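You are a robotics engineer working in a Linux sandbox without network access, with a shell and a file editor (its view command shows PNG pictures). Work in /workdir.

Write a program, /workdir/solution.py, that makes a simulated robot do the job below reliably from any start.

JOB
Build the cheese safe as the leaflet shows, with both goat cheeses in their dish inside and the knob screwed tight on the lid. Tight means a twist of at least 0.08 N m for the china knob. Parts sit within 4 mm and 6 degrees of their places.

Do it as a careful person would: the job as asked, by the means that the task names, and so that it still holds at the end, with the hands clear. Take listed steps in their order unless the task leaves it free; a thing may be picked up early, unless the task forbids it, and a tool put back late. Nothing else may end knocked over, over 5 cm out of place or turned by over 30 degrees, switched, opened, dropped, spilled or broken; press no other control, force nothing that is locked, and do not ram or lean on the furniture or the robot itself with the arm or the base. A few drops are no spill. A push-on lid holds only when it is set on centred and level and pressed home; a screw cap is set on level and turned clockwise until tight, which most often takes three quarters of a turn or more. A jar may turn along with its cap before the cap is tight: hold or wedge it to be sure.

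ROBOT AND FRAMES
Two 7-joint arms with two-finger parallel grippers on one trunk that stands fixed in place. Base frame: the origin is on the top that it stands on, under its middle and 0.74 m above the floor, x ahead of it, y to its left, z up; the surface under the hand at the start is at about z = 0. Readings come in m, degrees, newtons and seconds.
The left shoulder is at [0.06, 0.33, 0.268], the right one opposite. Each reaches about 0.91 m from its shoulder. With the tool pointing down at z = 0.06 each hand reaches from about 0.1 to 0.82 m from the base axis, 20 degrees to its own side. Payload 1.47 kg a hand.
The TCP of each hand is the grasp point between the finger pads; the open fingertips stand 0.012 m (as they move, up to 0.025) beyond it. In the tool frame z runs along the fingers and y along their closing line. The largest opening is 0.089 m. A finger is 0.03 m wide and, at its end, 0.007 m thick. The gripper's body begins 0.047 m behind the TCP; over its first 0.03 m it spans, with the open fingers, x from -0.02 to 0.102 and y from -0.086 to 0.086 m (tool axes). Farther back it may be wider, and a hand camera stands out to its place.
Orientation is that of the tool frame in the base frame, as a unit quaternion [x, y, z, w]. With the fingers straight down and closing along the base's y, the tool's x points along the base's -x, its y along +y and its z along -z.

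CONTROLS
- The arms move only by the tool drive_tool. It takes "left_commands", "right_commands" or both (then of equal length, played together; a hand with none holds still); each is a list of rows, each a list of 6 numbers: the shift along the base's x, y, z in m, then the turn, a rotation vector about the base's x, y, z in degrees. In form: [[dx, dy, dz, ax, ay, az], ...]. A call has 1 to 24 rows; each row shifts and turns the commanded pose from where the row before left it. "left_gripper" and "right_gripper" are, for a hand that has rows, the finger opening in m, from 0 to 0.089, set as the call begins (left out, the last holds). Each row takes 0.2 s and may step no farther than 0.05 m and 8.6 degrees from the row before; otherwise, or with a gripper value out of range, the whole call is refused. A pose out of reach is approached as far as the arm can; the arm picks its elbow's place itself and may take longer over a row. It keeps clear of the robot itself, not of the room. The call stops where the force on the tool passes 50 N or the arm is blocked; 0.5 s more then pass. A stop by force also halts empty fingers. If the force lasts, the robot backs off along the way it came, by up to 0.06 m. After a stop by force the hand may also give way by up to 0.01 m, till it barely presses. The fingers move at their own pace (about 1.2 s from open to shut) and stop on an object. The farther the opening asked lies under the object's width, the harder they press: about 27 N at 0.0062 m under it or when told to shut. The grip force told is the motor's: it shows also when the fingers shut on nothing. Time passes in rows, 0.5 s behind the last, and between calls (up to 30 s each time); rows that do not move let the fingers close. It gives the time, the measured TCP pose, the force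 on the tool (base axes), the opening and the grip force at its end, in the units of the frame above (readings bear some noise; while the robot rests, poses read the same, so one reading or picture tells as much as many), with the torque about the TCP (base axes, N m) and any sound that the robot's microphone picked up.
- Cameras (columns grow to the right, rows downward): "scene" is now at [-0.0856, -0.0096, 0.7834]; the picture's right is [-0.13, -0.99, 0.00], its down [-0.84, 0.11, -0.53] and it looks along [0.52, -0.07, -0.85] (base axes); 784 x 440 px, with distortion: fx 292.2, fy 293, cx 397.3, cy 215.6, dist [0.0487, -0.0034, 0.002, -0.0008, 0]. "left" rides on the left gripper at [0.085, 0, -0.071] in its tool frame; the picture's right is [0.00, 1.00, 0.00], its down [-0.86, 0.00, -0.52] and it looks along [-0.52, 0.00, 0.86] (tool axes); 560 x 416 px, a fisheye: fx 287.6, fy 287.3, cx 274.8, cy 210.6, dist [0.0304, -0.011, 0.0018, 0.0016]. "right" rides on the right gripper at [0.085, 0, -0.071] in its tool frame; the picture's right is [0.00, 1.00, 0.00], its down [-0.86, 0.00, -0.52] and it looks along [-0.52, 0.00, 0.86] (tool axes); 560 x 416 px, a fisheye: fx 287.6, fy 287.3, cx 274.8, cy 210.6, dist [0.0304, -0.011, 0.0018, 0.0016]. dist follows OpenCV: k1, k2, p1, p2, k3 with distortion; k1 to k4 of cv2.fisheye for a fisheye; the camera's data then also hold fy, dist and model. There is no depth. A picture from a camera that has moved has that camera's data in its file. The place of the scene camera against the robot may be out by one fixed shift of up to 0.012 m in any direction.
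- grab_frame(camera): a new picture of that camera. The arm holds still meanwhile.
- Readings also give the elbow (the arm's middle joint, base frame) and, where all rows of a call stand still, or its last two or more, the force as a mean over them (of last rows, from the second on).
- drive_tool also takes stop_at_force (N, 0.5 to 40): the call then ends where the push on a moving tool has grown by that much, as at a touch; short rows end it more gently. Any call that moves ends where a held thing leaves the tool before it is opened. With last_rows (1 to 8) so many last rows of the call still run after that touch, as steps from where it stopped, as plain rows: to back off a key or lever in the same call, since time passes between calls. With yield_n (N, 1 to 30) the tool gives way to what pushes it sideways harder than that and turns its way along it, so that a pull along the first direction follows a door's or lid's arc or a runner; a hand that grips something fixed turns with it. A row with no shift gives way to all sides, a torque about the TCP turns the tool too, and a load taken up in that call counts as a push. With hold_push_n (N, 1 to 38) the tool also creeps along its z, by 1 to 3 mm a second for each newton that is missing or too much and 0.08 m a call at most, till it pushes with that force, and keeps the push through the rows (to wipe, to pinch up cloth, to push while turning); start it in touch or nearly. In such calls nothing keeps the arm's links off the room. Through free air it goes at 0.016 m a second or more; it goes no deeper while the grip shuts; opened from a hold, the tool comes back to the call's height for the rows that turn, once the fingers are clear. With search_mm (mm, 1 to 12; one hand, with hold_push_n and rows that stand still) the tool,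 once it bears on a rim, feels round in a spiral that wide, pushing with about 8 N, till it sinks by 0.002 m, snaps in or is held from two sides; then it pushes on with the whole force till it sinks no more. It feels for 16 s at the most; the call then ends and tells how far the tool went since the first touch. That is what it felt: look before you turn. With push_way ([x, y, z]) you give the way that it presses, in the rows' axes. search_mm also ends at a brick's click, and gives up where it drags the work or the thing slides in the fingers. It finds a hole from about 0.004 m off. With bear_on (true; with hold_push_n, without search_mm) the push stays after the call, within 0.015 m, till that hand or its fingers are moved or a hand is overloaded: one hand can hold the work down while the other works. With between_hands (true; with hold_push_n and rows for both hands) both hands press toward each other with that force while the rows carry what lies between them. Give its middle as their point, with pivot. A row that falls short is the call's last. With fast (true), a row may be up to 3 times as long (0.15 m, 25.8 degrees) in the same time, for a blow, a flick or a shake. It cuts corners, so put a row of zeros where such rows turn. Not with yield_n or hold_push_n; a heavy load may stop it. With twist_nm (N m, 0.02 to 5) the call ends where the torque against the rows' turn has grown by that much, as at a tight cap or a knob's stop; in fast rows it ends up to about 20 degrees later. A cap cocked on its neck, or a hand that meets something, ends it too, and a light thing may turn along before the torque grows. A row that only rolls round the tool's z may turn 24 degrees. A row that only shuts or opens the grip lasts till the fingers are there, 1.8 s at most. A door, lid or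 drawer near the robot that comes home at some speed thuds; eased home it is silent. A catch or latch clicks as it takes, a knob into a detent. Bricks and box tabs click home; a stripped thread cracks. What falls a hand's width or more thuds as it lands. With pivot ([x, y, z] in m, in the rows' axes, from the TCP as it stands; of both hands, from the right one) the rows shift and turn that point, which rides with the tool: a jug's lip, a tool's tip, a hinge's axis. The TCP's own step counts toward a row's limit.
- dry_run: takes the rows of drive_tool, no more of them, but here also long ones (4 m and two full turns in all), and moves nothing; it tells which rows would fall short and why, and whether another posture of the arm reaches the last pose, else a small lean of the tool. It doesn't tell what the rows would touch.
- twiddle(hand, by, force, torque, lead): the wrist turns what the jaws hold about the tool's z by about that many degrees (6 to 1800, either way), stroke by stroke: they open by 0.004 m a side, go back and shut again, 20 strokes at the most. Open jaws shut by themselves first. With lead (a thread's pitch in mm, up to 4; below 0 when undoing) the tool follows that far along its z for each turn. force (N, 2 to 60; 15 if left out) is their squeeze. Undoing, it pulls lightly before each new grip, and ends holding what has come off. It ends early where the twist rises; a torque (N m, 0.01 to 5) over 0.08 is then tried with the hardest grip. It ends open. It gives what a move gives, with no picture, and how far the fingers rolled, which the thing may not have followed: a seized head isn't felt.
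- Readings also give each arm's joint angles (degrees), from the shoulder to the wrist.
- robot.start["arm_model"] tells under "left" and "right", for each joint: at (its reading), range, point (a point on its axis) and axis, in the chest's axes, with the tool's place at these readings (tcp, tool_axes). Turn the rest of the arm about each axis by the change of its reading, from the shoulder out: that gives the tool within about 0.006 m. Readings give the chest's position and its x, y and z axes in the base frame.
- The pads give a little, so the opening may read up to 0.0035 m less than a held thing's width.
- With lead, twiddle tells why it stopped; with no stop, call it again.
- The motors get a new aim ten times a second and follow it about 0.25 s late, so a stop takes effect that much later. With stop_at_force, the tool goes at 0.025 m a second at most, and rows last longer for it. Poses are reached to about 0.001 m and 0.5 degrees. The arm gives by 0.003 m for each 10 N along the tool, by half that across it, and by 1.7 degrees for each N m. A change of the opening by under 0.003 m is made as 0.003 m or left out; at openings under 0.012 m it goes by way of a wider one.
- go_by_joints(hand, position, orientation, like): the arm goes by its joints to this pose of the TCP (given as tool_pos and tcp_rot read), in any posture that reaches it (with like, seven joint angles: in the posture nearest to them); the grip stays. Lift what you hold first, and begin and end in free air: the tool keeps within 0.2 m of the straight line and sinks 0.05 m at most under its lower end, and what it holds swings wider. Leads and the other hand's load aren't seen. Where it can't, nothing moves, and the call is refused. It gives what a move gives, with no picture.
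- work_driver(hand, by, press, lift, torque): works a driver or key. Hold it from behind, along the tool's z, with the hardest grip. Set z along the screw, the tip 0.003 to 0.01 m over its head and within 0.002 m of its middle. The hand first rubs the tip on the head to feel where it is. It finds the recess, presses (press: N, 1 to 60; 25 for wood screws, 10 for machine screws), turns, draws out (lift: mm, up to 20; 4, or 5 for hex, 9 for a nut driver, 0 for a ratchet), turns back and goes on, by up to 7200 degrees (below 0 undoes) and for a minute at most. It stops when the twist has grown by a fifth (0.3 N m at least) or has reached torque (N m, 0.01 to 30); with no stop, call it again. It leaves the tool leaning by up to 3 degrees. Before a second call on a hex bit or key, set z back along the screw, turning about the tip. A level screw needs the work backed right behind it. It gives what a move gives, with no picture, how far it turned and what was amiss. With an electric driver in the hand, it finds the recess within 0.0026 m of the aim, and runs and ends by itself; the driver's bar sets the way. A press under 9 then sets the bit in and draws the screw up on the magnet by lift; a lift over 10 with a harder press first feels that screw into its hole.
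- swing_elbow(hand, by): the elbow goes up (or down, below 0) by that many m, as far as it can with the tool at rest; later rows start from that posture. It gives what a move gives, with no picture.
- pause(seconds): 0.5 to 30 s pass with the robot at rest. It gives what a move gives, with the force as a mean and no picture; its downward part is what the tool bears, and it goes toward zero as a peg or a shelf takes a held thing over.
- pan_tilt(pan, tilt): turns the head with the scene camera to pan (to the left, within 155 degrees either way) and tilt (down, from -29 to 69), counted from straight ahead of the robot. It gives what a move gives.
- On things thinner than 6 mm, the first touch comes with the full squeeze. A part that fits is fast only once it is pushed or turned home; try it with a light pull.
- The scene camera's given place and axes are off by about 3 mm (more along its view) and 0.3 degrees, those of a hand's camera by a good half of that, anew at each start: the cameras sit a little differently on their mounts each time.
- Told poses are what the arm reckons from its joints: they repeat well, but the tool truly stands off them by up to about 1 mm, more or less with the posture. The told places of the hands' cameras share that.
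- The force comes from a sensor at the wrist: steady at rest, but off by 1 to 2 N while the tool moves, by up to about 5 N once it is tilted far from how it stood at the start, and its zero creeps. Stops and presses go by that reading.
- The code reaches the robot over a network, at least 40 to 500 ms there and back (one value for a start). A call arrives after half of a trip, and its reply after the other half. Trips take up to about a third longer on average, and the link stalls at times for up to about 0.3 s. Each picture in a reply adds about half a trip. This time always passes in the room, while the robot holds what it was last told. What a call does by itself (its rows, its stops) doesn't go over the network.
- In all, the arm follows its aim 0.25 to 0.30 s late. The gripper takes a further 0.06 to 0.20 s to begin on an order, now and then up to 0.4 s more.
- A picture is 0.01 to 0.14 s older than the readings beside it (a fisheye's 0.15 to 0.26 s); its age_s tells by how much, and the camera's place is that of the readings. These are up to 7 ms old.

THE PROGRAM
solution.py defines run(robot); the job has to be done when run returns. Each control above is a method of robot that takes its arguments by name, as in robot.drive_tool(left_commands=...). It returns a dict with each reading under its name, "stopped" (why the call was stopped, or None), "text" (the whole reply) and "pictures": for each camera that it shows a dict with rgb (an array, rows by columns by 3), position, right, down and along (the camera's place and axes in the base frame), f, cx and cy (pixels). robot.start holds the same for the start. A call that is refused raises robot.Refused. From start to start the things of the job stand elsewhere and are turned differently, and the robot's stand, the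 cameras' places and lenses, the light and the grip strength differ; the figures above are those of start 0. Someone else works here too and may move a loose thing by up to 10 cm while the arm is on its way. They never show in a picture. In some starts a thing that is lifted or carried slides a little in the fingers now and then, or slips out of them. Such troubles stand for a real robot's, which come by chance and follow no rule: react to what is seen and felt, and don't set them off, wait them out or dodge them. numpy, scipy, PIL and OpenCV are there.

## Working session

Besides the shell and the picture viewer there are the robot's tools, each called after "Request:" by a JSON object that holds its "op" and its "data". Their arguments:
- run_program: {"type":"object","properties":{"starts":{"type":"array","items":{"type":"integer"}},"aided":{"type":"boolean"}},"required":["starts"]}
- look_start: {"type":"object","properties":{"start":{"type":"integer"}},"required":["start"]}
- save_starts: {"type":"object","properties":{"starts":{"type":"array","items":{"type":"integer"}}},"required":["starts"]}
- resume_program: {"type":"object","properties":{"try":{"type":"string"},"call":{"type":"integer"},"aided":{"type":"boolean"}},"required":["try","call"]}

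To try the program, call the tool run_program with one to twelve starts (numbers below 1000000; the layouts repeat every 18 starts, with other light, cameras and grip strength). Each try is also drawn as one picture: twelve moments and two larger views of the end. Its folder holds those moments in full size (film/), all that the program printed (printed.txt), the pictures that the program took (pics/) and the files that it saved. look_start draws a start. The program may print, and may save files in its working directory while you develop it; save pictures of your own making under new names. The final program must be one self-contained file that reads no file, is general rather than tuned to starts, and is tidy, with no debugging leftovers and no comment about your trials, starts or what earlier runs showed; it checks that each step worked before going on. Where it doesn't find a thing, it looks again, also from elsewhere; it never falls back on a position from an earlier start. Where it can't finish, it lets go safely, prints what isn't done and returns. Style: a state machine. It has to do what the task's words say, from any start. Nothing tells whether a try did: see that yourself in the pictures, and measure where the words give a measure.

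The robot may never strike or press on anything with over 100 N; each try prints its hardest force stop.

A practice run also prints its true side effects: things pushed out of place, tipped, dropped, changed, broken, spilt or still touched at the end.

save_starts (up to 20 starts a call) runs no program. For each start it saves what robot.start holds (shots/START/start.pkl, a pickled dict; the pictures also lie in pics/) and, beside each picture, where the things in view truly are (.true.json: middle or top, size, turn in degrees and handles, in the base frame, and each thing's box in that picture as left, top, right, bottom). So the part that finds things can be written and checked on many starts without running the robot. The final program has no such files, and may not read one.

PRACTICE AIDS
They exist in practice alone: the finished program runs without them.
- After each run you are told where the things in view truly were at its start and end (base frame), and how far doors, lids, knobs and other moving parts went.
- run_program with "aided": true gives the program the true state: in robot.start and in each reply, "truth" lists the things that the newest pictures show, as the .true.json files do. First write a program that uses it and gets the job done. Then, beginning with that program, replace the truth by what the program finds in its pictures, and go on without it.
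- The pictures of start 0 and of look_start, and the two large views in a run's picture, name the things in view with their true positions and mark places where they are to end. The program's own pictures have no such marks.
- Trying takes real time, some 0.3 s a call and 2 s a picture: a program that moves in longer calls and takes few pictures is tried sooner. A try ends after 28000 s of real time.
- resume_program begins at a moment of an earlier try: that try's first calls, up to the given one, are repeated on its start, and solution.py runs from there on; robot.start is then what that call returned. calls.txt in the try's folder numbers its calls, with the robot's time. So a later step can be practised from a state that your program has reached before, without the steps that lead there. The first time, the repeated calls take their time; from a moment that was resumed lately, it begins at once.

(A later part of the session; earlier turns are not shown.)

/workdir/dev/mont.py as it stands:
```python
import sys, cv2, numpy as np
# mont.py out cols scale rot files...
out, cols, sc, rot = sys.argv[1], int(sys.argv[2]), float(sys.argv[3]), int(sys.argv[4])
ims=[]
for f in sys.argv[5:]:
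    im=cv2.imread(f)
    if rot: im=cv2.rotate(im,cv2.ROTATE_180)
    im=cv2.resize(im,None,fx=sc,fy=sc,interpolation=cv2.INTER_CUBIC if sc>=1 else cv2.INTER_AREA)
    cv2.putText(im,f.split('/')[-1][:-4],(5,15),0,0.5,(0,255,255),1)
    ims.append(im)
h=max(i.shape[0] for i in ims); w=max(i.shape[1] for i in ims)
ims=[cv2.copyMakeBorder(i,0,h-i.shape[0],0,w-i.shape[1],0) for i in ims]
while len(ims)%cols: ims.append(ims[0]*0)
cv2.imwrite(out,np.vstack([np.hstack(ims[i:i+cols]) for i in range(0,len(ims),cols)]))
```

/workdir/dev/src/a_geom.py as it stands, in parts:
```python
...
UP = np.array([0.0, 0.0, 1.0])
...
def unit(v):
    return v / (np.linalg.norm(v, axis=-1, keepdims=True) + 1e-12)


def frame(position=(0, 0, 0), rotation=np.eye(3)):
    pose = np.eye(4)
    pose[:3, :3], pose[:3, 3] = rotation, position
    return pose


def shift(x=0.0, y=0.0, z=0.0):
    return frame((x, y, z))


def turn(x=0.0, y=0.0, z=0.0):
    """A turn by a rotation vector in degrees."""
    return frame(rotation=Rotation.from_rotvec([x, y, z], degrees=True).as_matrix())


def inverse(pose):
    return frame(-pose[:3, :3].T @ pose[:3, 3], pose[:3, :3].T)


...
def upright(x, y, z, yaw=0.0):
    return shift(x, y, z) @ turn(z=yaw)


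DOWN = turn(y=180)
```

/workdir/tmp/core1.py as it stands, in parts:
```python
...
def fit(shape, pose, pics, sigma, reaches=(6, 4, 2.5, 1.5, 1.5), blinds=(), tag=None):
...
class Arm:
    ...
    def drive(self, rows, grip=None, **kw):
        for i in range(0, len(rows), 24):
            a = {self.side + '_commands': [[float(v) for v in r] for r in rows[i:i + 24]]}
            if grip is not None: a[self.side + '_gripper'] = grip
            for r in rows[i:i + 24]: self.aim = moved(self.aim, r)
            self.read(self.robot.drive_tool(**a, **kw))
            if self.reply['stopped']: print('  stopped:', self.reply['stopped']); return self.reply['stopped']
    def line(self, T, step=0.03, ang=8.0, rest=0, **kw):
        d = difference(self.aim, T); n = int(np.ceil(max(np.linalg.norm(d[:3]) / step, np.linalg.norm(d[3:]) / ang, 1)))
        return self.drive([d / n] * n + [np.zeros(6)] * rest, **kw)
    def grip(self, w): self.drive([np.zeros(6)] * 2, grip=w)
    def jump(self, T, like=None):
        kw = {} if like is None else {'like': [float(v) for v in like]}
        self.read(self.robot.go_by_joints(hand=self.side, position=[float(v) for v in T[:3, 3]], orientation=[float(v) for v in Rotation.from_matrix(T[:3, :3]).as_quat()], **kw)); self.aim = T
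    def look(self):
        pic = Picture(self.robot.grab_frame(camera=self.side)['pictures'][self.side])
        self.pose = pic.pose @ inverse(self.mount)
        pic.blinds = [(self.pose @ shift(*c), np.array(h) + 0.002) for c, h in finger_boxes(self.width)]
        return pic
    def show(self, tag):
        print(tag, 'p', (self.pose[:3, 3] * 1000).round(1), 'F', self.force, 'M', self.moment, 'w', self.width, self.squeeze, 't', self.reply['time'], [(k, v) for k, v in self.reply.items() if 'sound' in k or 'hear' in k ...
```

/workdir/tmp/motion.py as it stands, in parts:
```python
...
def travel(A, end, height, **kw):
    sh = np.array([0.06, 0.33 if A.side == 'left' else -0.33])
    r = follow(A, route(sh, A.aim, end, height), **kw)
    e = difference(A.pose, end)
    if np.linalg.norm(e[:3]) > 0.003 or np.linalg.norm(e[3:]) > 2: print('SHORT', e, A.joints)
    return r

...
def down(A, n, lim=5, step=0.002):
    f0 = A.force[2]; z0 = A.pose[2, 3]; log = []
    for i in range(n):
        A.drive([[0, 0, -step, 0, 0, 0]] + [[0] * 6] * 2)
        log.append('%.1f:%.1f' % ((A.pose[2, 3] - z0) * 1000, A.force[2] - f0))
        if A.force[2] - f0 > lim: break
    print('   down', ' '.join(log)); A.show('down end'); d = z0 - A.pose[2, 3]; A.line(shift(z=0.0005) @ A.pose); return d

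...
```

Request:
{"op": "run_program", "data": {"starts": [0], "aided": true}}

```text
start 0: the program ran to its end; ended at 273 s after 163 calls; force stops 1, the hardest at 61 N; side effects: none; picture: runs/011_start0/film.png
truly, at the start (base frame, m): cheese safe base middle [0.351, -0.125, 0.013], turned -97.0 degrees; grooved post middle [0.275, 0.24, 0.068], turned -90.0 degrees; grooved post middle [0.275, 0.18, 0.068], turned 0.0 degrees; grooved post middle [0.275, 0.12, 0.068], turned -90.0 degrees; grooved post middle [0.275, 0.06, 0.068], turned 0.0 degrees; long gauze panel middle [0.505, 0.205, 0.057], turned -90.0 degrees; long gauze panel middle [0.405, 0.205, 0.057], turned -90.0 degrees; short gauze panel middle [0.455, 0.075, 0.057], turned -90.0 degrees; short gauze panel middle [0.35, 0.075, 0.057], turned -90.0 degrees; blue stoneware dish middle [0.317, -0.327, 0.018], turned -75.0 degrees; goat cheese middle [0.328, -0.451, 0.027], turned -88.0 degrees; goat cheese middle [0.268, -0.519, 0.027], turned -15.0 degrees; cheese safe lid middle [0.459, -0.394, 0.036], turned -88.0 degrees; china knob middle [0.227, -0.325, 0.026], turned 65.0 degrees; panel board middle [0.39, 0.15, 0.015], turned -90.0 degrees; lid board middle [0.381, -0.397, 0.011], turned -88.0 degrees
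truly, at the end (base frame, m): cheese safe base middle [0.352, -0.124, 0.013], turned -97.0 degrees; grooved post middle [0.416, -0.057, 0.064], turned 173.0 degrees; grooved post middle [0.397, -0.206, 0.064], turned 83.0 degrees; grooved post middle [0.307, -0.043, 0.064], turned -97.0 degrees; grooved post middle [0.283, -0.241, 0.036], turned -6.0 degrees; long gauze panel middle [0.505, 0.205, 0.057], turned -90.0 degrees; long gauze panel middle [0.405, 0.205, 0.057], turned -90.0 degrees; short gauze panel middle [0.455, 0.075, 0.057], turned -90.0 degrees; short gauze panel middle [0.35, 0.075, 0.057], turned -90.0 degrees; blue stoneware dish middle [0.289, -0.333, 0.018], turned -78.0 degrees; goat cheese middle [0.347, -0.15, 0.038], turned -88.0 degrees; goat cheese middle [0.353, -0.095, 0.038], turned -16.0 degrees; cheese safe lid middle [0.459, -0.394, 0.036], turned -88.0 degrees; china knob middle [0.228, -0.325, 0.026], turned 65.0 degrees; panel board middle [0.39, 0.15, 0.015], turned -90.0 degrees; small red t-shirt middle [0.661, -0.121, 0.032], its own corners (two of the hem, then the upper outer ends) [[0.576, -0.136, 0.002], [0.653, -0.117, 0.001], [0.709, -0.219, 0.001], [0.604, -0.047, 0.001]], the middle of its top edge [0.751, -0.149, 0.002], 21% lying open
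 0.31 -4.44  2.42 -0.01 -0.02 -0.06] sd [0.15 0.49 0.44 0.28 0.14 0.49] q 0.75 n 128
SHORT [-0.00049196  0.00305312 -0.00730267  0.40928075  0.33192746  0.26602301] [ 23.6  33.1  51.7  99.8 -29.1  61.2 -12.4]
base x [ 2.12  2.01 -1.61  0.03 -0.03  0.57] sd [0.16 0.2  0.39 0.18 0.17 0.11] q 0.96 n 215
held-goal [-1.57  0.24 20.5 ] [-0.38 -0.31 -0.84]
base x [ 0.39 -0.8   1.   -0.05 -0.    0.11] sd [0.16 0.19 0.37 0.18 0.17 0.11] q 0.95 n 204
held-goal [-0.68 -4.53  6.91] [-0.66 -0.01 -0.18]
   down -1.9:0.0 -3.3:0.6 -4.8:0.6 -10.0:-2.8 -10.6:-1.5 -11.4:0.2 -12.8:0.3 -16.0:-0.8 -16.7:-0.1 -19.3:-1.1 -20.8:0.0 -25.5:-3.5 -25.8:-1.4 -26.8:-0.7
down end p [ 289.8 -191.4  102.8] F [-1.   -4.47 16.75] M [-0.2   0.16 -0.02] w 0.02 27.4 t 154.1 []
held x [ 3.56  0.06  0.29  0.03 -0.22  0.02] sd [0.3  0.15 0.37 0.12 0.22 0.47] q 0.86 n 130
base x [-0.8   1.28 -0.47  0.06  0.09 -0.34] sd [0.23 0.12 0.28 0.19 0.16 0.12] q 0.95 n 193
held-goal [-1.39  0.83 12.05] [0.14 0.09 0.17]
base x [ 0.16 -0.26  0.03  0.14  0.16  0.14] sd [0.27 0.1  0.27 0.17 0.16 0.12] q 0.89 n 219
held-goal [ 0.19 -0.15  2.57] [-0.2   0.18 -0.19]
   down -2.0:0.1 -4.3:0.5 -6.2:1.0 -8.6:0.0 -9.6:0.6 -12.2:0.9 -14.3:0.8 -16.5:0.9 -18.7:1.1 -19.7:0.8 -22.3:0.9 -23.0:4.2 -23.0:8.5
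down end p [307.5 -43.  108.9] F [-2.41  2.67  7.6 ] M [ 0.18  0.22 -0.03] w 0.02 27.2 t 194.6 []
held x [-0.09 -3.51  0.1  -0.18  0.01 -0.06] sd [0.16 0.27 0.4  0.19 0.12 0.44] q 0.92 n 130
base x [-2.78  1.59 -0.38  0.04  0.04  0.03] sd [0.16 0.15 0.3  0.15 0.17 0.09] q 0.98 n 248
held-goal [-2.57 -0.83 12.07] [ 0.06  0.32 -0.11]
base x [-0.21 -0.04  0.05 -0.01 -0.1  -0.16] sd [0.16 0.16 0.31 0.15 0.17 0.1 ] q 0.94 n 234
held-goal [ 0.14 -0.2   2.27] [ 0.1  -0.19  0.06]
   down -2.3:0.2 -4.2:0.2 -5.3:0.9 -8.1:0.0 -10.5:0.2 -11.5:0.2 -13.9:0.2 -16.1:0.0 -18.1:0.3 -19.3:0.2 -21.4:0.4 -22.6:2.6 -22.6:5.3
down end p [ 397.9 -204.6  108.4] F [-0.43 -0.23  4.62] M [ 0.01  0.03 -0.01] w 0.02 27.0 t 236.8 []
held x [ 0.1   2.7   0.63  0.2  -0.12 -0.03] sd [0.14 0.29 0.39 0.21 0.11 0.47] q 0.95 n 128
base x [ 3.56 -1.99  0.24  0.02 -0.03 -0.  ] sd [0.27 0.14 0.32 0.19 0.17 0.15] q 0.77 n 152
held-goal [ 3.31  6.   11.41] [ 0.19 -0.08 -0.17]
base x [ 0.22  0.15  0.44 -0.08 -0.01  0.05] sd [0.38 0.11 0.33 0.17 0.18 0.14] q 0.73 n 178
held-goal [-0.38  0.43  2.83] [ 0.17 -0.14 -0.24]
   down -1.1:0.1 -3.6:0.2 -5.0:1.6 -5.2:4.5 -5.5:8.5
down end p [417.1 -57.4 125.1] F [-1.3   2.44  7.82] M [ 0.26  0.13 -0.06] w 0.02 27.0 t 268.4 []
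```

```bash
cd /workdir; head -32 runs/011_start0/printed.txt | cut -c1-220
```

```text
dish x [-0.78 -1.53 -0.76  0.   -0.02  0.03] sd [0.13 0.07 0.23 0.1  0.09 0.11] q 0.93 n 264
  stopped: stopped in row 1 (right hand): the force on the tool passed its limit at 61 N (the readings are from after the stop); the commanded pose is now the measured one
dish gripped p [ 310.8 -327.4   44.6] F [-11.85  -4.15  28.73] M [ 0.02  0.   -0.02] w 0.056 0.1 t 12.9 []
held x [-0.32 -1.23  0.99  0.02 -0.14 -0.04] sd [0.46 0.19 0.38 0.28 0.25 0.28] q 0.10 n 246
base x [-1.26 -0.78  0.19 -0.19 -0.08 -0.32] sd [0.05 0.15 0.12 0.14 0.1  0.05] q 0.87 n 250
held-goal [ 0.18 -1.86  8.73] [-0.12 -1.5   0.27]
held x [ 2.17 -1.4   1.42 -0.02 -0.05 -0.16] sd [0.45 0.17 0.35 0.26 0.24 0.28] q 0.17 n 244
base x [-0.    0.16 -0.05 -0.14 -0.05 -0.02] sd [0.04 0.14 0.11 0.13 0.09 0.05] q 0.90 n 244
held-goal [-0.88 -1.63  4.41] [ 0.   -0.38 -0.15]
   down -2.1:0.0 -3.9:0.9 -4.3:4.3 -3.3:10.6
down end p [ 355.7 -121.6   47.4] F [ 0.71 -4.01 10.63] M [-0.07 -0.31 -0.16] w 0.0568 2.3 t 27.3 []
cheese p [ 327.7 -451.1   44.2] F [-0.1   0.03  0.19] M [ 0.02  0.   -0.01] w 0.0432 4.7 t 40.2 []
   down -2.2:0.2 -4.8:0.2 -5.7:0.3 -8.0:0.2 -10.3:0.3 -12.3:0.3 -13.6:0.3 -15.6:1.5 -17.2:3.1
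down end p [ 346.8 -151.1   55.1] F [-1.52 -0.02  2.44] M [-0.01 -0.03  0.  ] w 0.0432 4.8 t 57.2 []
cheese p [ 267.1 -518.8   44. ] F [0.05 0.03 0.3 ] M [0. 0. 0.] w 0.0432 6.6 t 70.4 []
   down -2.5:-0.1 -3.7:0.0 -6.3:0.0 -8.4:-0.1 -10.5:0.0 -11.6:0.0 -14.5:-0.2 -16.2:0.1 -17.3:2.7
down end p [353.7 -95.7  55. ] F [-0.95 -0.5   2.35] M [ 0.02 -0.02  0.  ] w 0.0432 7.0 t 89.6 []
SHORT [ -0.02959385  -0.0193404   -0.09155898   2.40534733  -3.60583567 -34.49818941] [  17.4 -116.1  -59.9  181.4  -44.3   94.   148.1]
[ 70.8 -86.5 -62.4 154.9 -45.  102.1  98.7] [ 0.25913194 -0.32097514  0.15373681]
held x [ 0.31 -4.44  2.42 -0.01 -0.02 -0.06] sd [0.15 0.49 0.44 0.28 0.14 0.49] q 0.75 n 128
SHORT [-0.00049196  0.00305312 -0.00730267  0.40928075  0.33192746  0.26602301] [ 23.6  33.1  51.7  99.8 -29.1  61.2 -12.4]
base x [ 2.12  2.01 -1.61  0.03 -0.03  0.57] sd [0.16 0.2  0.39 0.18 0.17 0.11] q 0.96 n 215
held-goal [-1.57  0.24 20.5 ] [-0.38 -0.31 -0.84]
base x [ 0.39 -0.8   1.   -0.05 -0.    0.11] sd [0.16 0.19 0.37 0.18 0.17 0.11] q 0.95 n 204
held-goal [-0.68 -4.53  6.91] [-0.66 -0.01 -0.18]
   down -1.9:0.0 -3.3:0.6 -4.8:0.6 -10.0:-2.8 -10.6:-1.5 -11.4:0.2 -12.8:0.3 -16.0:-0.8 -16.7:-0.1 -19.3:-1.1 -20.8:0.0 -25.5:-3.5 -25.8:-1.4 -26.8:-0.7
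down end p [ 289.8 -191.4  102.8] F [-1.   -4.47 16.75] M [-0.2   0.16 -0.02] w 0.02 27.4 t 154.1 []
held x [ 3.56  0.06  0.29  0.03 -0.22  0.02] sd [0.3  0.15 0.37 0.12 0.22 0.47] q 0.86 n 130
base x [-0.8   1.28 -0.47  0.06  0.09 -0.34] sd [0.23 0.12 0.28 0.19 0.16 0.12] q 0.95 n 193
held-goal [-1.39  0.83 12.05] [0.14 0.09 0.17]
base x [ 0.16 -0.26  0.03  0.14  0.16  0.14] sd [0.27 0.1  0.27 0.17 0.16 0.12] q 0.89 n 219
held-goal [ 0.19 -0.15  2.57] [-0.2   0.18 -0.19]
```

View /workdir/runs/011_start0/film.png

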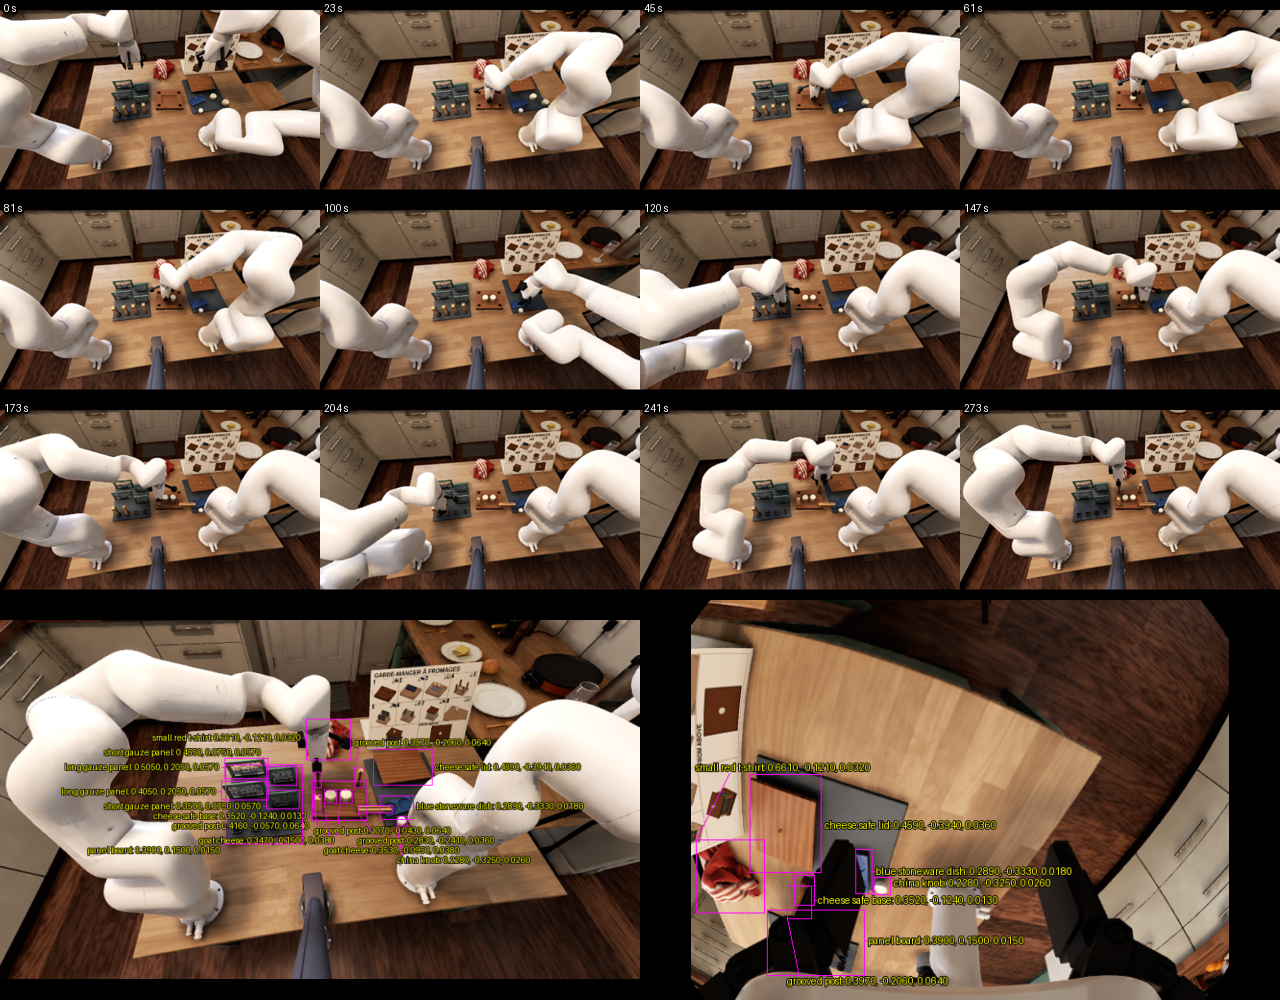

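```bash
cd /workdir && head -12 runs/011_start0/calls.txt; cat > tmp/e3.py <<'E'
def run(robot):
    np.set_printoptions(suppress=True, linewidth=200)
    print(robot.start['text'][:600])
    r = robot.pause(seconds=0.5)
    def tr(): 
        r = robot.grab_frame(camera='right'); print([t['centre'] for t in r['truth'] if 'dish' in t['name']])
    print(r['right_tool_pos'], r['right_tcp_rot'], r['right_joint angles'], r['right_grip_width']); tr()
    for i in range(5):
        r = robot.drive_tool(right_commands=[[0, 0, -0.0135, 0, 0, 0]]); print(r['right_tool_pos'], r['right_force'], r['right_joint angles']); tr()
E
cat dev/src/a_geom.py tmp/e3.py > solution.py
```

```text
1 3.8 s go_by_joints
2 8.9 s drive_tool
3 9.1 s grab_frame
4 11.3 s drive_tool
5 12.9 s drive_tool
6 16.9 s drive_tool
7 17.2 s grab_frame
8 19.2 s drive_tool
9 19.4 s grab_frame
10 21.3 s drive_tool
11 22.7 s drive_tool
12 24.0 s drive_tool
```

Request:
{"op": "resume_program", "data": {"try": "011_start0", "call": 3, "aided": true}}

```text
start 0: the program ran to its end; ended at 17 s after 12 calls; force stops 0; side effects: none; picture: runs/012_start0/film.png
truly, at the start (base frame, m): cheese safe base middle [0.351, -0.125, 0.013], turned -97.0 degrees; grooved post middle [0.275, 0.24, 0.068], turned -90.0 degrees; grooved post middle [0.275, 0.18, 0.068], turned 0.0 degrees; grooved post middle [0.275, 0.12, 0.068], turned -90.0 degrees; grooved post middle [0.275, 0.06, 0.068], turned 0.0 degrees; long gauze panel middle [0.505, 0.205, 0.057], turned -90.0 degrees; long gauze panel middle [0.405, 0.205, 0.057], turned -90.0 degrees; short gauze panel middle [0.455, 0.075, 0.057], turned -90.0 degrees; short gauze panel middle [0.35, 0.075, 0.057], turned -90.0 degrees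; blue stoneware dish middle [0.317, -0.327, 0.018], turned -75.0 degrees; goat cheese middle [0.328, -0.451, 0.027], turned -88.0 degrees; goat cheese middle [0.268, -0.519, 0.027], turned -15.0 degrees; cheese safe lid middle [0.459, -0.394, 0.036], turned -88.0 degrees; china knob middle [0.227, -0.325, 0.026], turned 65.0 degrees; panel board middle [0.39, 0.15, 0.015], turned -90.0 degrees; lid board middle [0.381, -0.397, 0.011], turned -88.0 degrees
truly, at the end (base frame, m): cheese safe base middle [0.351, -0.125, 0.013], turned -97.0 degrees; grooved post middle [0.275, 0.24, 0.068], turned -90.0 degrees; grooved post middle [0.275, 0.18, 0.068], turned 0.0 degrees; grooved post middle [0.275, 0.12, 0.068], turned -90.0 degrees; grooved post middle [0.275, 0.06, 0.068], turned 0.0 degrees; long gauze panel middle [0.505, 0.205, 0.057], turned -90.0 degrees; long gauze panel middle [0.405, 0.205, 0.057], turned -90.0 degrees; short gauze panel middle [0.455, 0.075, 0.057], turned -90.0 degrees; short gauze panel middle [0.35, 0.075, 0.057], turned -90.0 degrees; blue stoneware dish middle [0.287, -0.334, 0.018], turned -78.0 degrees; goat cheese middle [0.328, -0.451, 0.027], turned -88.0 degrees; goat cheese middle [0.268, -0.519, 0.027], turned -15.0 degrees; cheese safe lid middle [0.459, -0.394, 0.036], turned -88.0 degrees; china knob middle [0.227, -0.325, 0.026], turned 65.0 degrees; lid board middle [0.381, -0.397, 0.011], turned -88.0 degrees; cheese safe leaflet middle [0.678, -0.506, 0.133], turned -91.0 degrees
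taken
[0.3171, -0.3267, 0.1138] [0.609, 0.793, -0.002, 0.001] [40.1, -43.7, -43.5, 165.6, -35.7, 55.0, -76.9] 0.0748
[[0.317, -0.327, 0.018]]
[0.3164, -0.3267, 0.1002] [-0.1, 0.1, 0.0] [40.2, -41.1, -45.2, 166.7, -36.9, 51.4, -76.8]
[[0.317, -0.327, 0.018]]
[0.317, -0.327, 0.0872] [-0.1, -0.1, 0.0] [40.6, -38.1, -47.0, 167.5, -38.0, 47.6, -76.7]
[[0.317, -0.327, 0.018]]
[0.3167, -0.3267, 0.0735] [0.1, -0.3, 0.1] [42.1, -35.4, -50.0, 168.1, -39.9, 44.1, -75.9]
[[0.287, -0.334, 0.018]]
[0.3171, -0.3266, 0.0601] [-0.1, -0.2, -0.1] [43.2, -31.4, -52.1, 168.7, -40.7, 39.5, -75.8]
[[0.287, -0.334, 0.018]]
[0.3171, -0.3267, 0.0464] [-0.1, -0.1, -0.1] [44.7, -27.0, -54.5, 169.1, -41.1, 34.6, -76.0]
[[0.287, -0.334, 0.018]]
```

```bash
cd /workdir
P=runs/011_start0/pics; ls $P/*.png | tr '\n' ' '; python dev/mont.py tmp/a.png 3 1 1 $(ls $P/*_left.png | sed -n 2,7p)
```

```text
runs/011_start0/pics/000_left.png runs/011_start0/pics/000_right.png runs/011_start0/pics/000_scene.png runs/011_start0/pics/004_right.png runs/011_start0/pics/009_right.png runs/011_start0/pics/011_right.png runs/011_start0/pics/022_right.png runs/011_start0/pics/025_right.png runs/011_start0/pics/030_right.png runs/011_start0/pics/046_right.png runs/011_start0/pics/049_right.png runs/011_start0/pics/055_right.png runs/011_start0/pics/071_right.png runs/011_start0/pics/075_right.png runs/011_start0/pics/078_right.png runs/011_start0/pics/088_left.png runs/011_start0/pics/091_left.png runs/011_start0/pics/093_left.png runs/011_start0/pics/120_left.png runs/011_start0/pics/123_left.png runs/011_start0/pics/125_left.png runs/011_start0/pics/150_left.png runs/011_start0/pics/154_left.png runs/011_start0/pics/156_left.png runs/011_start0/pics/180_left.png runs/011_start0/pics/183_left.png runs/011_start0/pics/185_left.png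 
```

View /workdir/tmp/a.png

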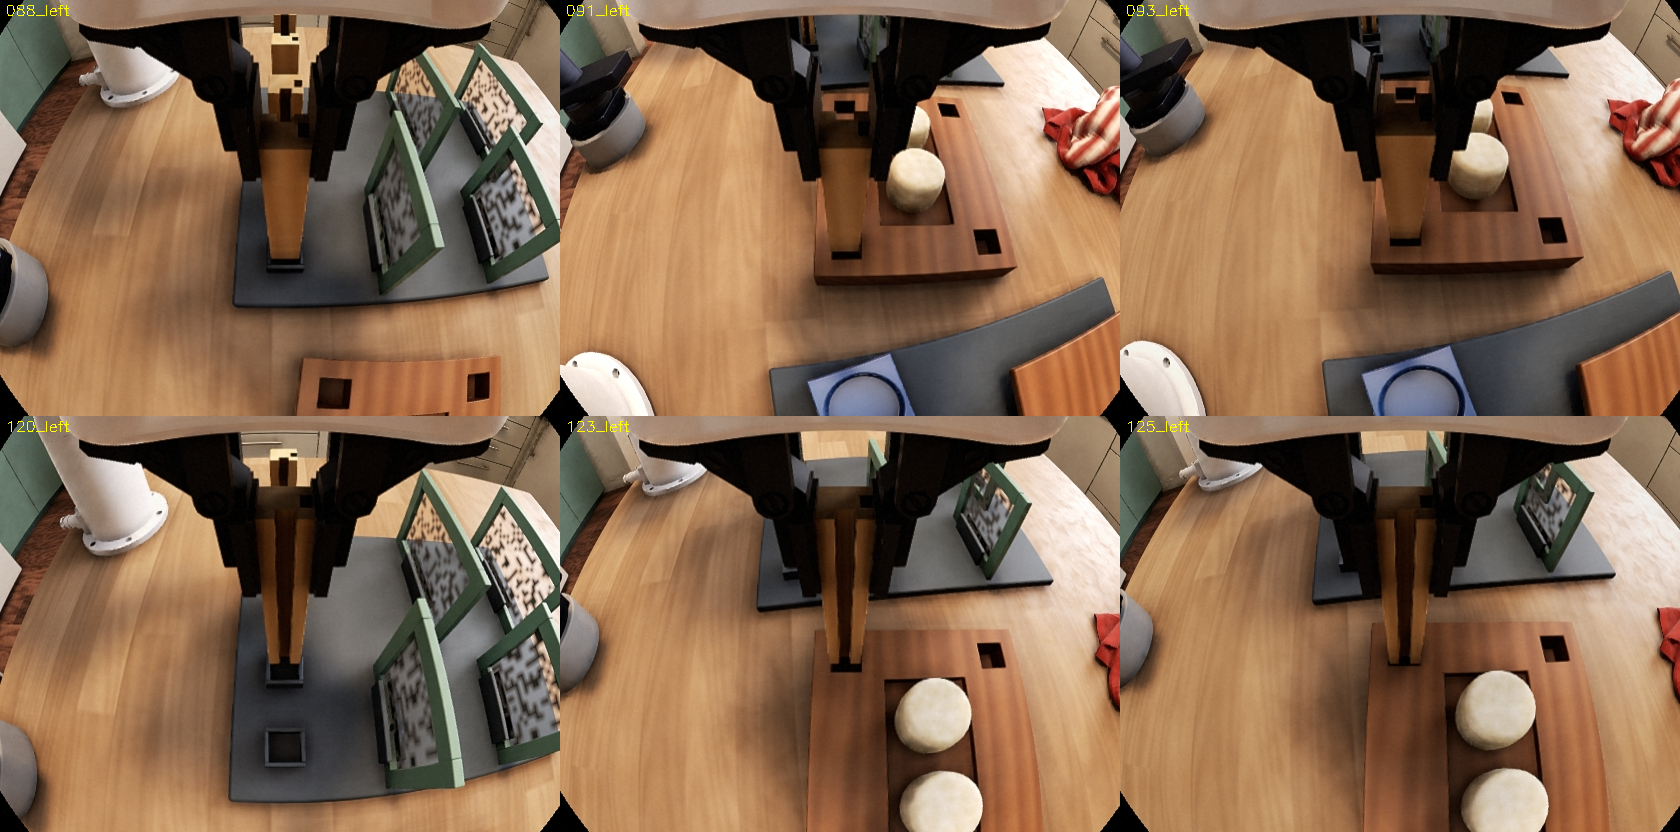

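```bash
cd /workdir
P=runs/011_start0/pics; python dev/mont.py tmp/a.png 3 1 1 $P/004_right.png $P/025_right.png $P/049_right.png $P/071_right.png $P/075_right.png $P/078_right.png
```

```text
(no output)
```

View /workdir/tmp/a.png

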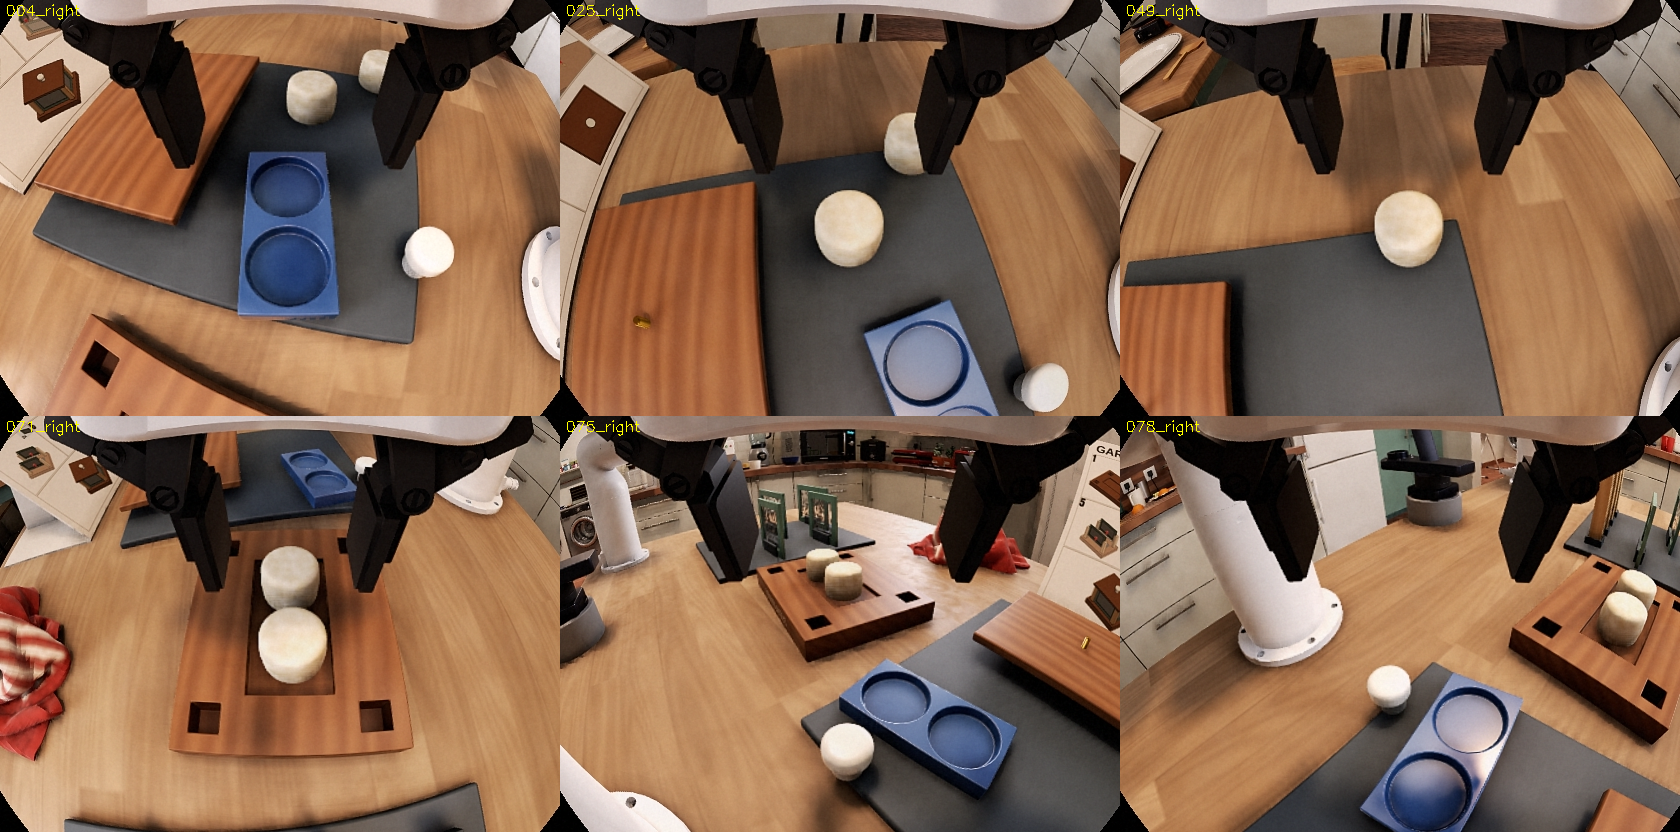

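```bash
cd /workdir && cat > tmp/e4.py <<'E'
def aimcam(eye, target, roll=0):
    z = unit(np.array(target, float) - eye); x = unit(np.cross(z, UP)); y = np.cross(z, x)
    return frame(eye, np.array([x, y, z]).T) @ turn(z=roll)
def run(robot):
    np.set_printoptions(suppress=True, linewidth=200)
    L, R = Arm(robot, 'left'), Arm(robot, 'right')
    L.jump(shift(0.22, 0.72, 0.35) @ turn(z=248) @ DOWN, like=[-68, 0, 0, 100, 0, 80, 0])
    dish = upright(0.321, -0.147, 0.010, -14)
    G = shift(z=0.036) @ DOWN
    c = upright(0.302, -0.242, 0.01, -14)
    travel(R, shift(z=0.04) @ c @ G, 0.15, grip=0.06, rest=3); print([t['centre'] for t in robot.grab_frame(camera='right')['truth'] if 'goat' in t['name']])
    R.line(c @ G, step=0.005, stop_at_force=4); R.grip(0.0415); R.show('cheese')
    g = dish @ shift(0.028, 0, 0.018)
    travel(R, g @ G, 0.10, rest=3); R.look()
    down(R, 10, 2); R.grip(0.052); R.line(shift(z=0.08) @ R.aim, rest=2); R.look()
    lid = upright(0.47, -0.245, 0.038, -92)
    G = shift(z=0.027) @ DOWN
    travel(R, shift(z=0.03) @ lid @ G, 0.15, grip=0.02, rest=4); R.look()
    R.line(lid @ G, step=0.005, stop_at_force=4); R.grip(0); R.show('stud')
    R.line(shift(z=0.03) @ R.aim, step=0.005, rest=4); R.show('lifted'); R.look()
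    R.line(shift(0.42, -0.15, 0.30) @ turn(z=-92) @ DOWN, step=0.02, rest=2); R.show('up')
    L.jump(aimcam(np.array([0.42, 0.12, 0.17]), (0.42, -0.15, 0.27), 180) @ inverse(L.mount)); L.drive([np.zeros(6)] * 3); L.look()
    R.line(R.aim @ turn(y=30), step=0.02, ang=4, rest=4); R.show('tilted'); L.look(); R.look()
    R.line(R.aim @ turn(y=-30), step=0.02, ang=4, rest=4)
    R.line(shift(z=0.03) @ lid @ G, step=0.02); R.line(shift(z=0.004) @ lid @ G, step=0.01, rest=2); down(R, 5, 5); R.grip(0.02)
    k = upright(0.171, -0.083, 0.0, -60); G = shift(z=0.037) @ DOWN
    travel(R, shift(z=0.03) @ k @ G, 0.15, grip=0.05, rest=4); R.look()
    R.line(k @ G, step=0.005, stop_at_force=4); R.grip(0.0); R.show('knob')
    travel(R, shift(0.42, -0.03, 0.27) @ turn(z=-90) @ DOWN, 0.2, rest=4); R.look(); L.look(); print(R.pose)
    R.line(shift(0.42, -0.03, 0.27) @ turn(z=-90) @ DOWN @ turn(y=40), rest=4); L.look(); print(R.pose)
    R.line(shift(0.42, -0.03, 0.27) @ turn(z=-90) @ DOWN @ turn(y=-20), rest=4); L.look(); print(R.pose)
    travel(R, shift(z=0.02) @ lid @ G, 0.15, rest=4); R.look()
E
cat dev/src/a_geom.py tmp/core1.py tmp/motion.py tmp/e4.py > solution.py
```

```text
(no output)
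```

Request:
{"op": "run_program", "data": {"starts": [3], "aided": true}}

```text
start 3: the program ran to its end; ended at 87 s after 51 calls; force stops 1, the hardest at 61 N; side effects: cs knob is still touched; picture: runs/013_start3/film.png
truly, at the start (base frame, m): cheese safe base middle [0.379, 0.034, 0.013], turned 35.0 degrees; grooved post middle [0.275, 0.44, 0.068], turned -90.0 degrees; grooved post middle [0.275, 0.38, 0.068], turned 0.0 degrees; grooved post middle [0.275, 0.32, 0.068], turned -90.0 degrees; grooved post middle [0.275, 0.26, 0.068], turned 0.0 degrees; long gauze panel middle [0.505, 0.405, 0.057], turned -90.0 degrees; long gauze panel middle [0.405, 0.405, 0.057], turned -90.0 degrees; short gauze panel middle [0.455, 0.275, 0.057], turned -90.0 degrees; short gauze panel middle [0.35, 0.275, 0.057], turned -90.0 degrees; blue stoneware dish middle [0.321, -0.147, 0.018], turned -14.0 degrees; goat cheese middle [0.302, -0.242, 0.027], turned 63.0 degrees; goat cheese middle [0.171, -0.267, 0.017], turned 36.0 degrees; cheese safe lid middle [0.47, -0.244, 0.036], turned -92.0 degrees; china knob middle [0.171, -0.083, 0.016], turned -132.0 degrees; lid board middle [0.392, -0.242, 0.011], turned -92.0 degrees; small red t-shirt middle [0.661, 0.079, 0.032], its own corners (two of the hem, then the upper outer ends) [[0.576, 0.065, 0.002], [0.653, 0.083, 0.001], [0.709, -0.019, 0.001], [0.604, 0.153, 0.001]], the middle of its top edge [0.751, 0.052, 0.002], 21% lying open
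truly, at the end (base frame, m): cheese safe base middle [0.379, 0.034, 0.013], turned 35.0 degrees; grooved post middle [0.275, 0.44, 0.068], turned -90.0 degrees; grooved post middle [0.275, 0.38, 0.068], turned 0.0 degrees; grooved post middle [0.275, 0.32, 0.068], turned -90.0 degrees; grooved post middle [0.275, 0.26, 0.068], turned 0.0 degrees; long gauze panel middle [0.505, 0.405, 0.057], turned -90.0 degrees; long gauze panel middle [0.405, 0.405, 0.057], turned -90.0 degrees; short gauze panel middle [0.455, 0.275, 0.057], turned -90.0 degrees; short gauze panel middle [0.35, 0.275, 0.057], turned -90.0 degrees; blue stoneware dish middle [0.321, -0.147, 0.018], turned -14.0 degrees; goat cheese middle [0.348, -0.154, 0.036], turned 64.0 degrees; goat cheese middle [0.171, -0.267, 0.017], turned 36.0 degrees; cheese safe lid middle [0.469, -0.244, 0.036], turned -92.0 degrees; china knob middle [0.429, -0.018, 0.175], turned -154.0 degrees; lid board middle [0.392, -0.242, 0.011], turned -92.0 degrees; small red t-shirt middle [0.661, 0.079, 0.032], its own corners (two of the hem, then the upper outer ends) [[0.576, 0.065, 0.002], [0.653, 0.083, 0.001], [0.709, -0.019, 0.001], [0.604, 0.153, 0.001]], the middle of its top edge [0.751, 0.052, 0.002], 21% lying open
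[[0.302, -0.242, 0.027], [0.171, -0.267, 0.017]]
cheese p [ 301.9 -242.1   46.1] F [-0.16 -0.27  0.44] M [ 0.06 -0.04  0.01] w 0.0436 4.9 t 11.9 []
   down -2.0:0.1 -3.2:-0.0 -5.6:0.2 -7.9:-0.0 -8.6:2.6
down end p [ 348.  -153.5   55. ] F [-0.78 -0.68  2.29] M [0.06 0.   0.  ] w 0.0436 5.4 t 21.5 []
stud p [ 469.4 -244.7   64.9] F [-0.49 -0.34  0.16] M [ 0.06 -0.05  0.02] w 0.0056 27.0 t 34.0 []
lifted p [ 469.3 -245.    94.7] F [-0.33  0.13 -2.21] M [-0.03 -0.04  0.01] w 0.0056 26.7 t 36.6 []
up p [ 418.6 -149.8  299.9] F [-0.47 -0.22 -2.25] M [ 0.04 -0.01  0.01] w 0.0056 26.9 t 40.4 []
tilted p [ 419.3 -150.1  300.9] F [-0.45 -0.08 -2.62] M [ 0.01 -0.06 -0.03] w 0.0056 27.5 t 47.7 []
   down -2.7:0.2 -4.3:0.7 -4.3:4.5 -4.3:10.0
down end p [ 469.6 -244.7   64.9] F [-2.95 -0.86  7.55] M [ 0.06  0.02 -0.02] w 0.0056 27.3 t 61.1 []
knob p [170.6 -83.1  37. ] F [-0.33 -0.23  0.32] M [ 0.04 -0.04  0.01] w 0.0296 28.0 t 72.8 []
[[-0.00380937  0.99998236 -0.00455626  0.42050158]
 [ 0.99999122  0.00380139 -0.00176086 -0.02922115]
 [-0.00174351 -0.00456293 -0.99998807  0.26934588]
 [ 0.          0.          0.          1.        ]]
[[-0.0058004   0.99998299 -0.00061236  0.4198    ]
 [ 0.76462083  0.00482984  0.6444623  -0.0299    ]
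 [ 0.64445429  0.00326992 -0.76463584  0.2699    ]
 [ 0.          0.          0.          1.        ]]
[[ 0.0030325   0.99999499  0.00090304  0.4193    ]
 [ 0.93990171 -0.00254193 -0.34143568 -0.03      ]
 [-0.34143167  0.00188417 -0.93990471  0.2697    ]
 [ 0.          0.          0.          1.        ]]
  stopped: stopped in row 6 (left hand): the force on the tool passed its limit at 61 N (the readings are from after the stop) (hand on the other arm); the commanded pose is now the measured one
SHORT [ 0.0415     -0.2278     -0.1014      8.73782781  3.0131265  -3.05060594] [ 23.1   7.6  21.8 113.3 -12.4  64.1 -40.3]
```

```bash
cd /workdir
P=runs/013_start3/pics; ls $P/*.png | tr '\n' ' '; python dev/mont.py tmp/a.png 3 1 1 $(ls $P/*_left.png | sed -n 2,6p) $(ls $P/*_right.png | sed -n 5,8p)
```

```text
runs/013_start3/pics/000_left.png runs/013_start3/pics/000_right.png runs/013_start3/pics/000_scene.png runs/013_start3/pics/004_right.png runs/013_start3/pics/009_right.png runs/013_start3/pics/020_right.png runs/013_start3/pics/022_right.png runs/013_start3/pics/027_right.png runs/013_start3/pics/032_left.png runs/013_start3/pics/035_left.png runs/013_start3/pics/036_right.png runs/013_start3/pics/050_right.png runs/013_start3/pics/055_right.png runs/013_start3/pics/056_left.png runs/013_start3/pics/058_left.png runs/013_start3/pics/061_left.png runs/013_start3/pics/063_right.png 
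```

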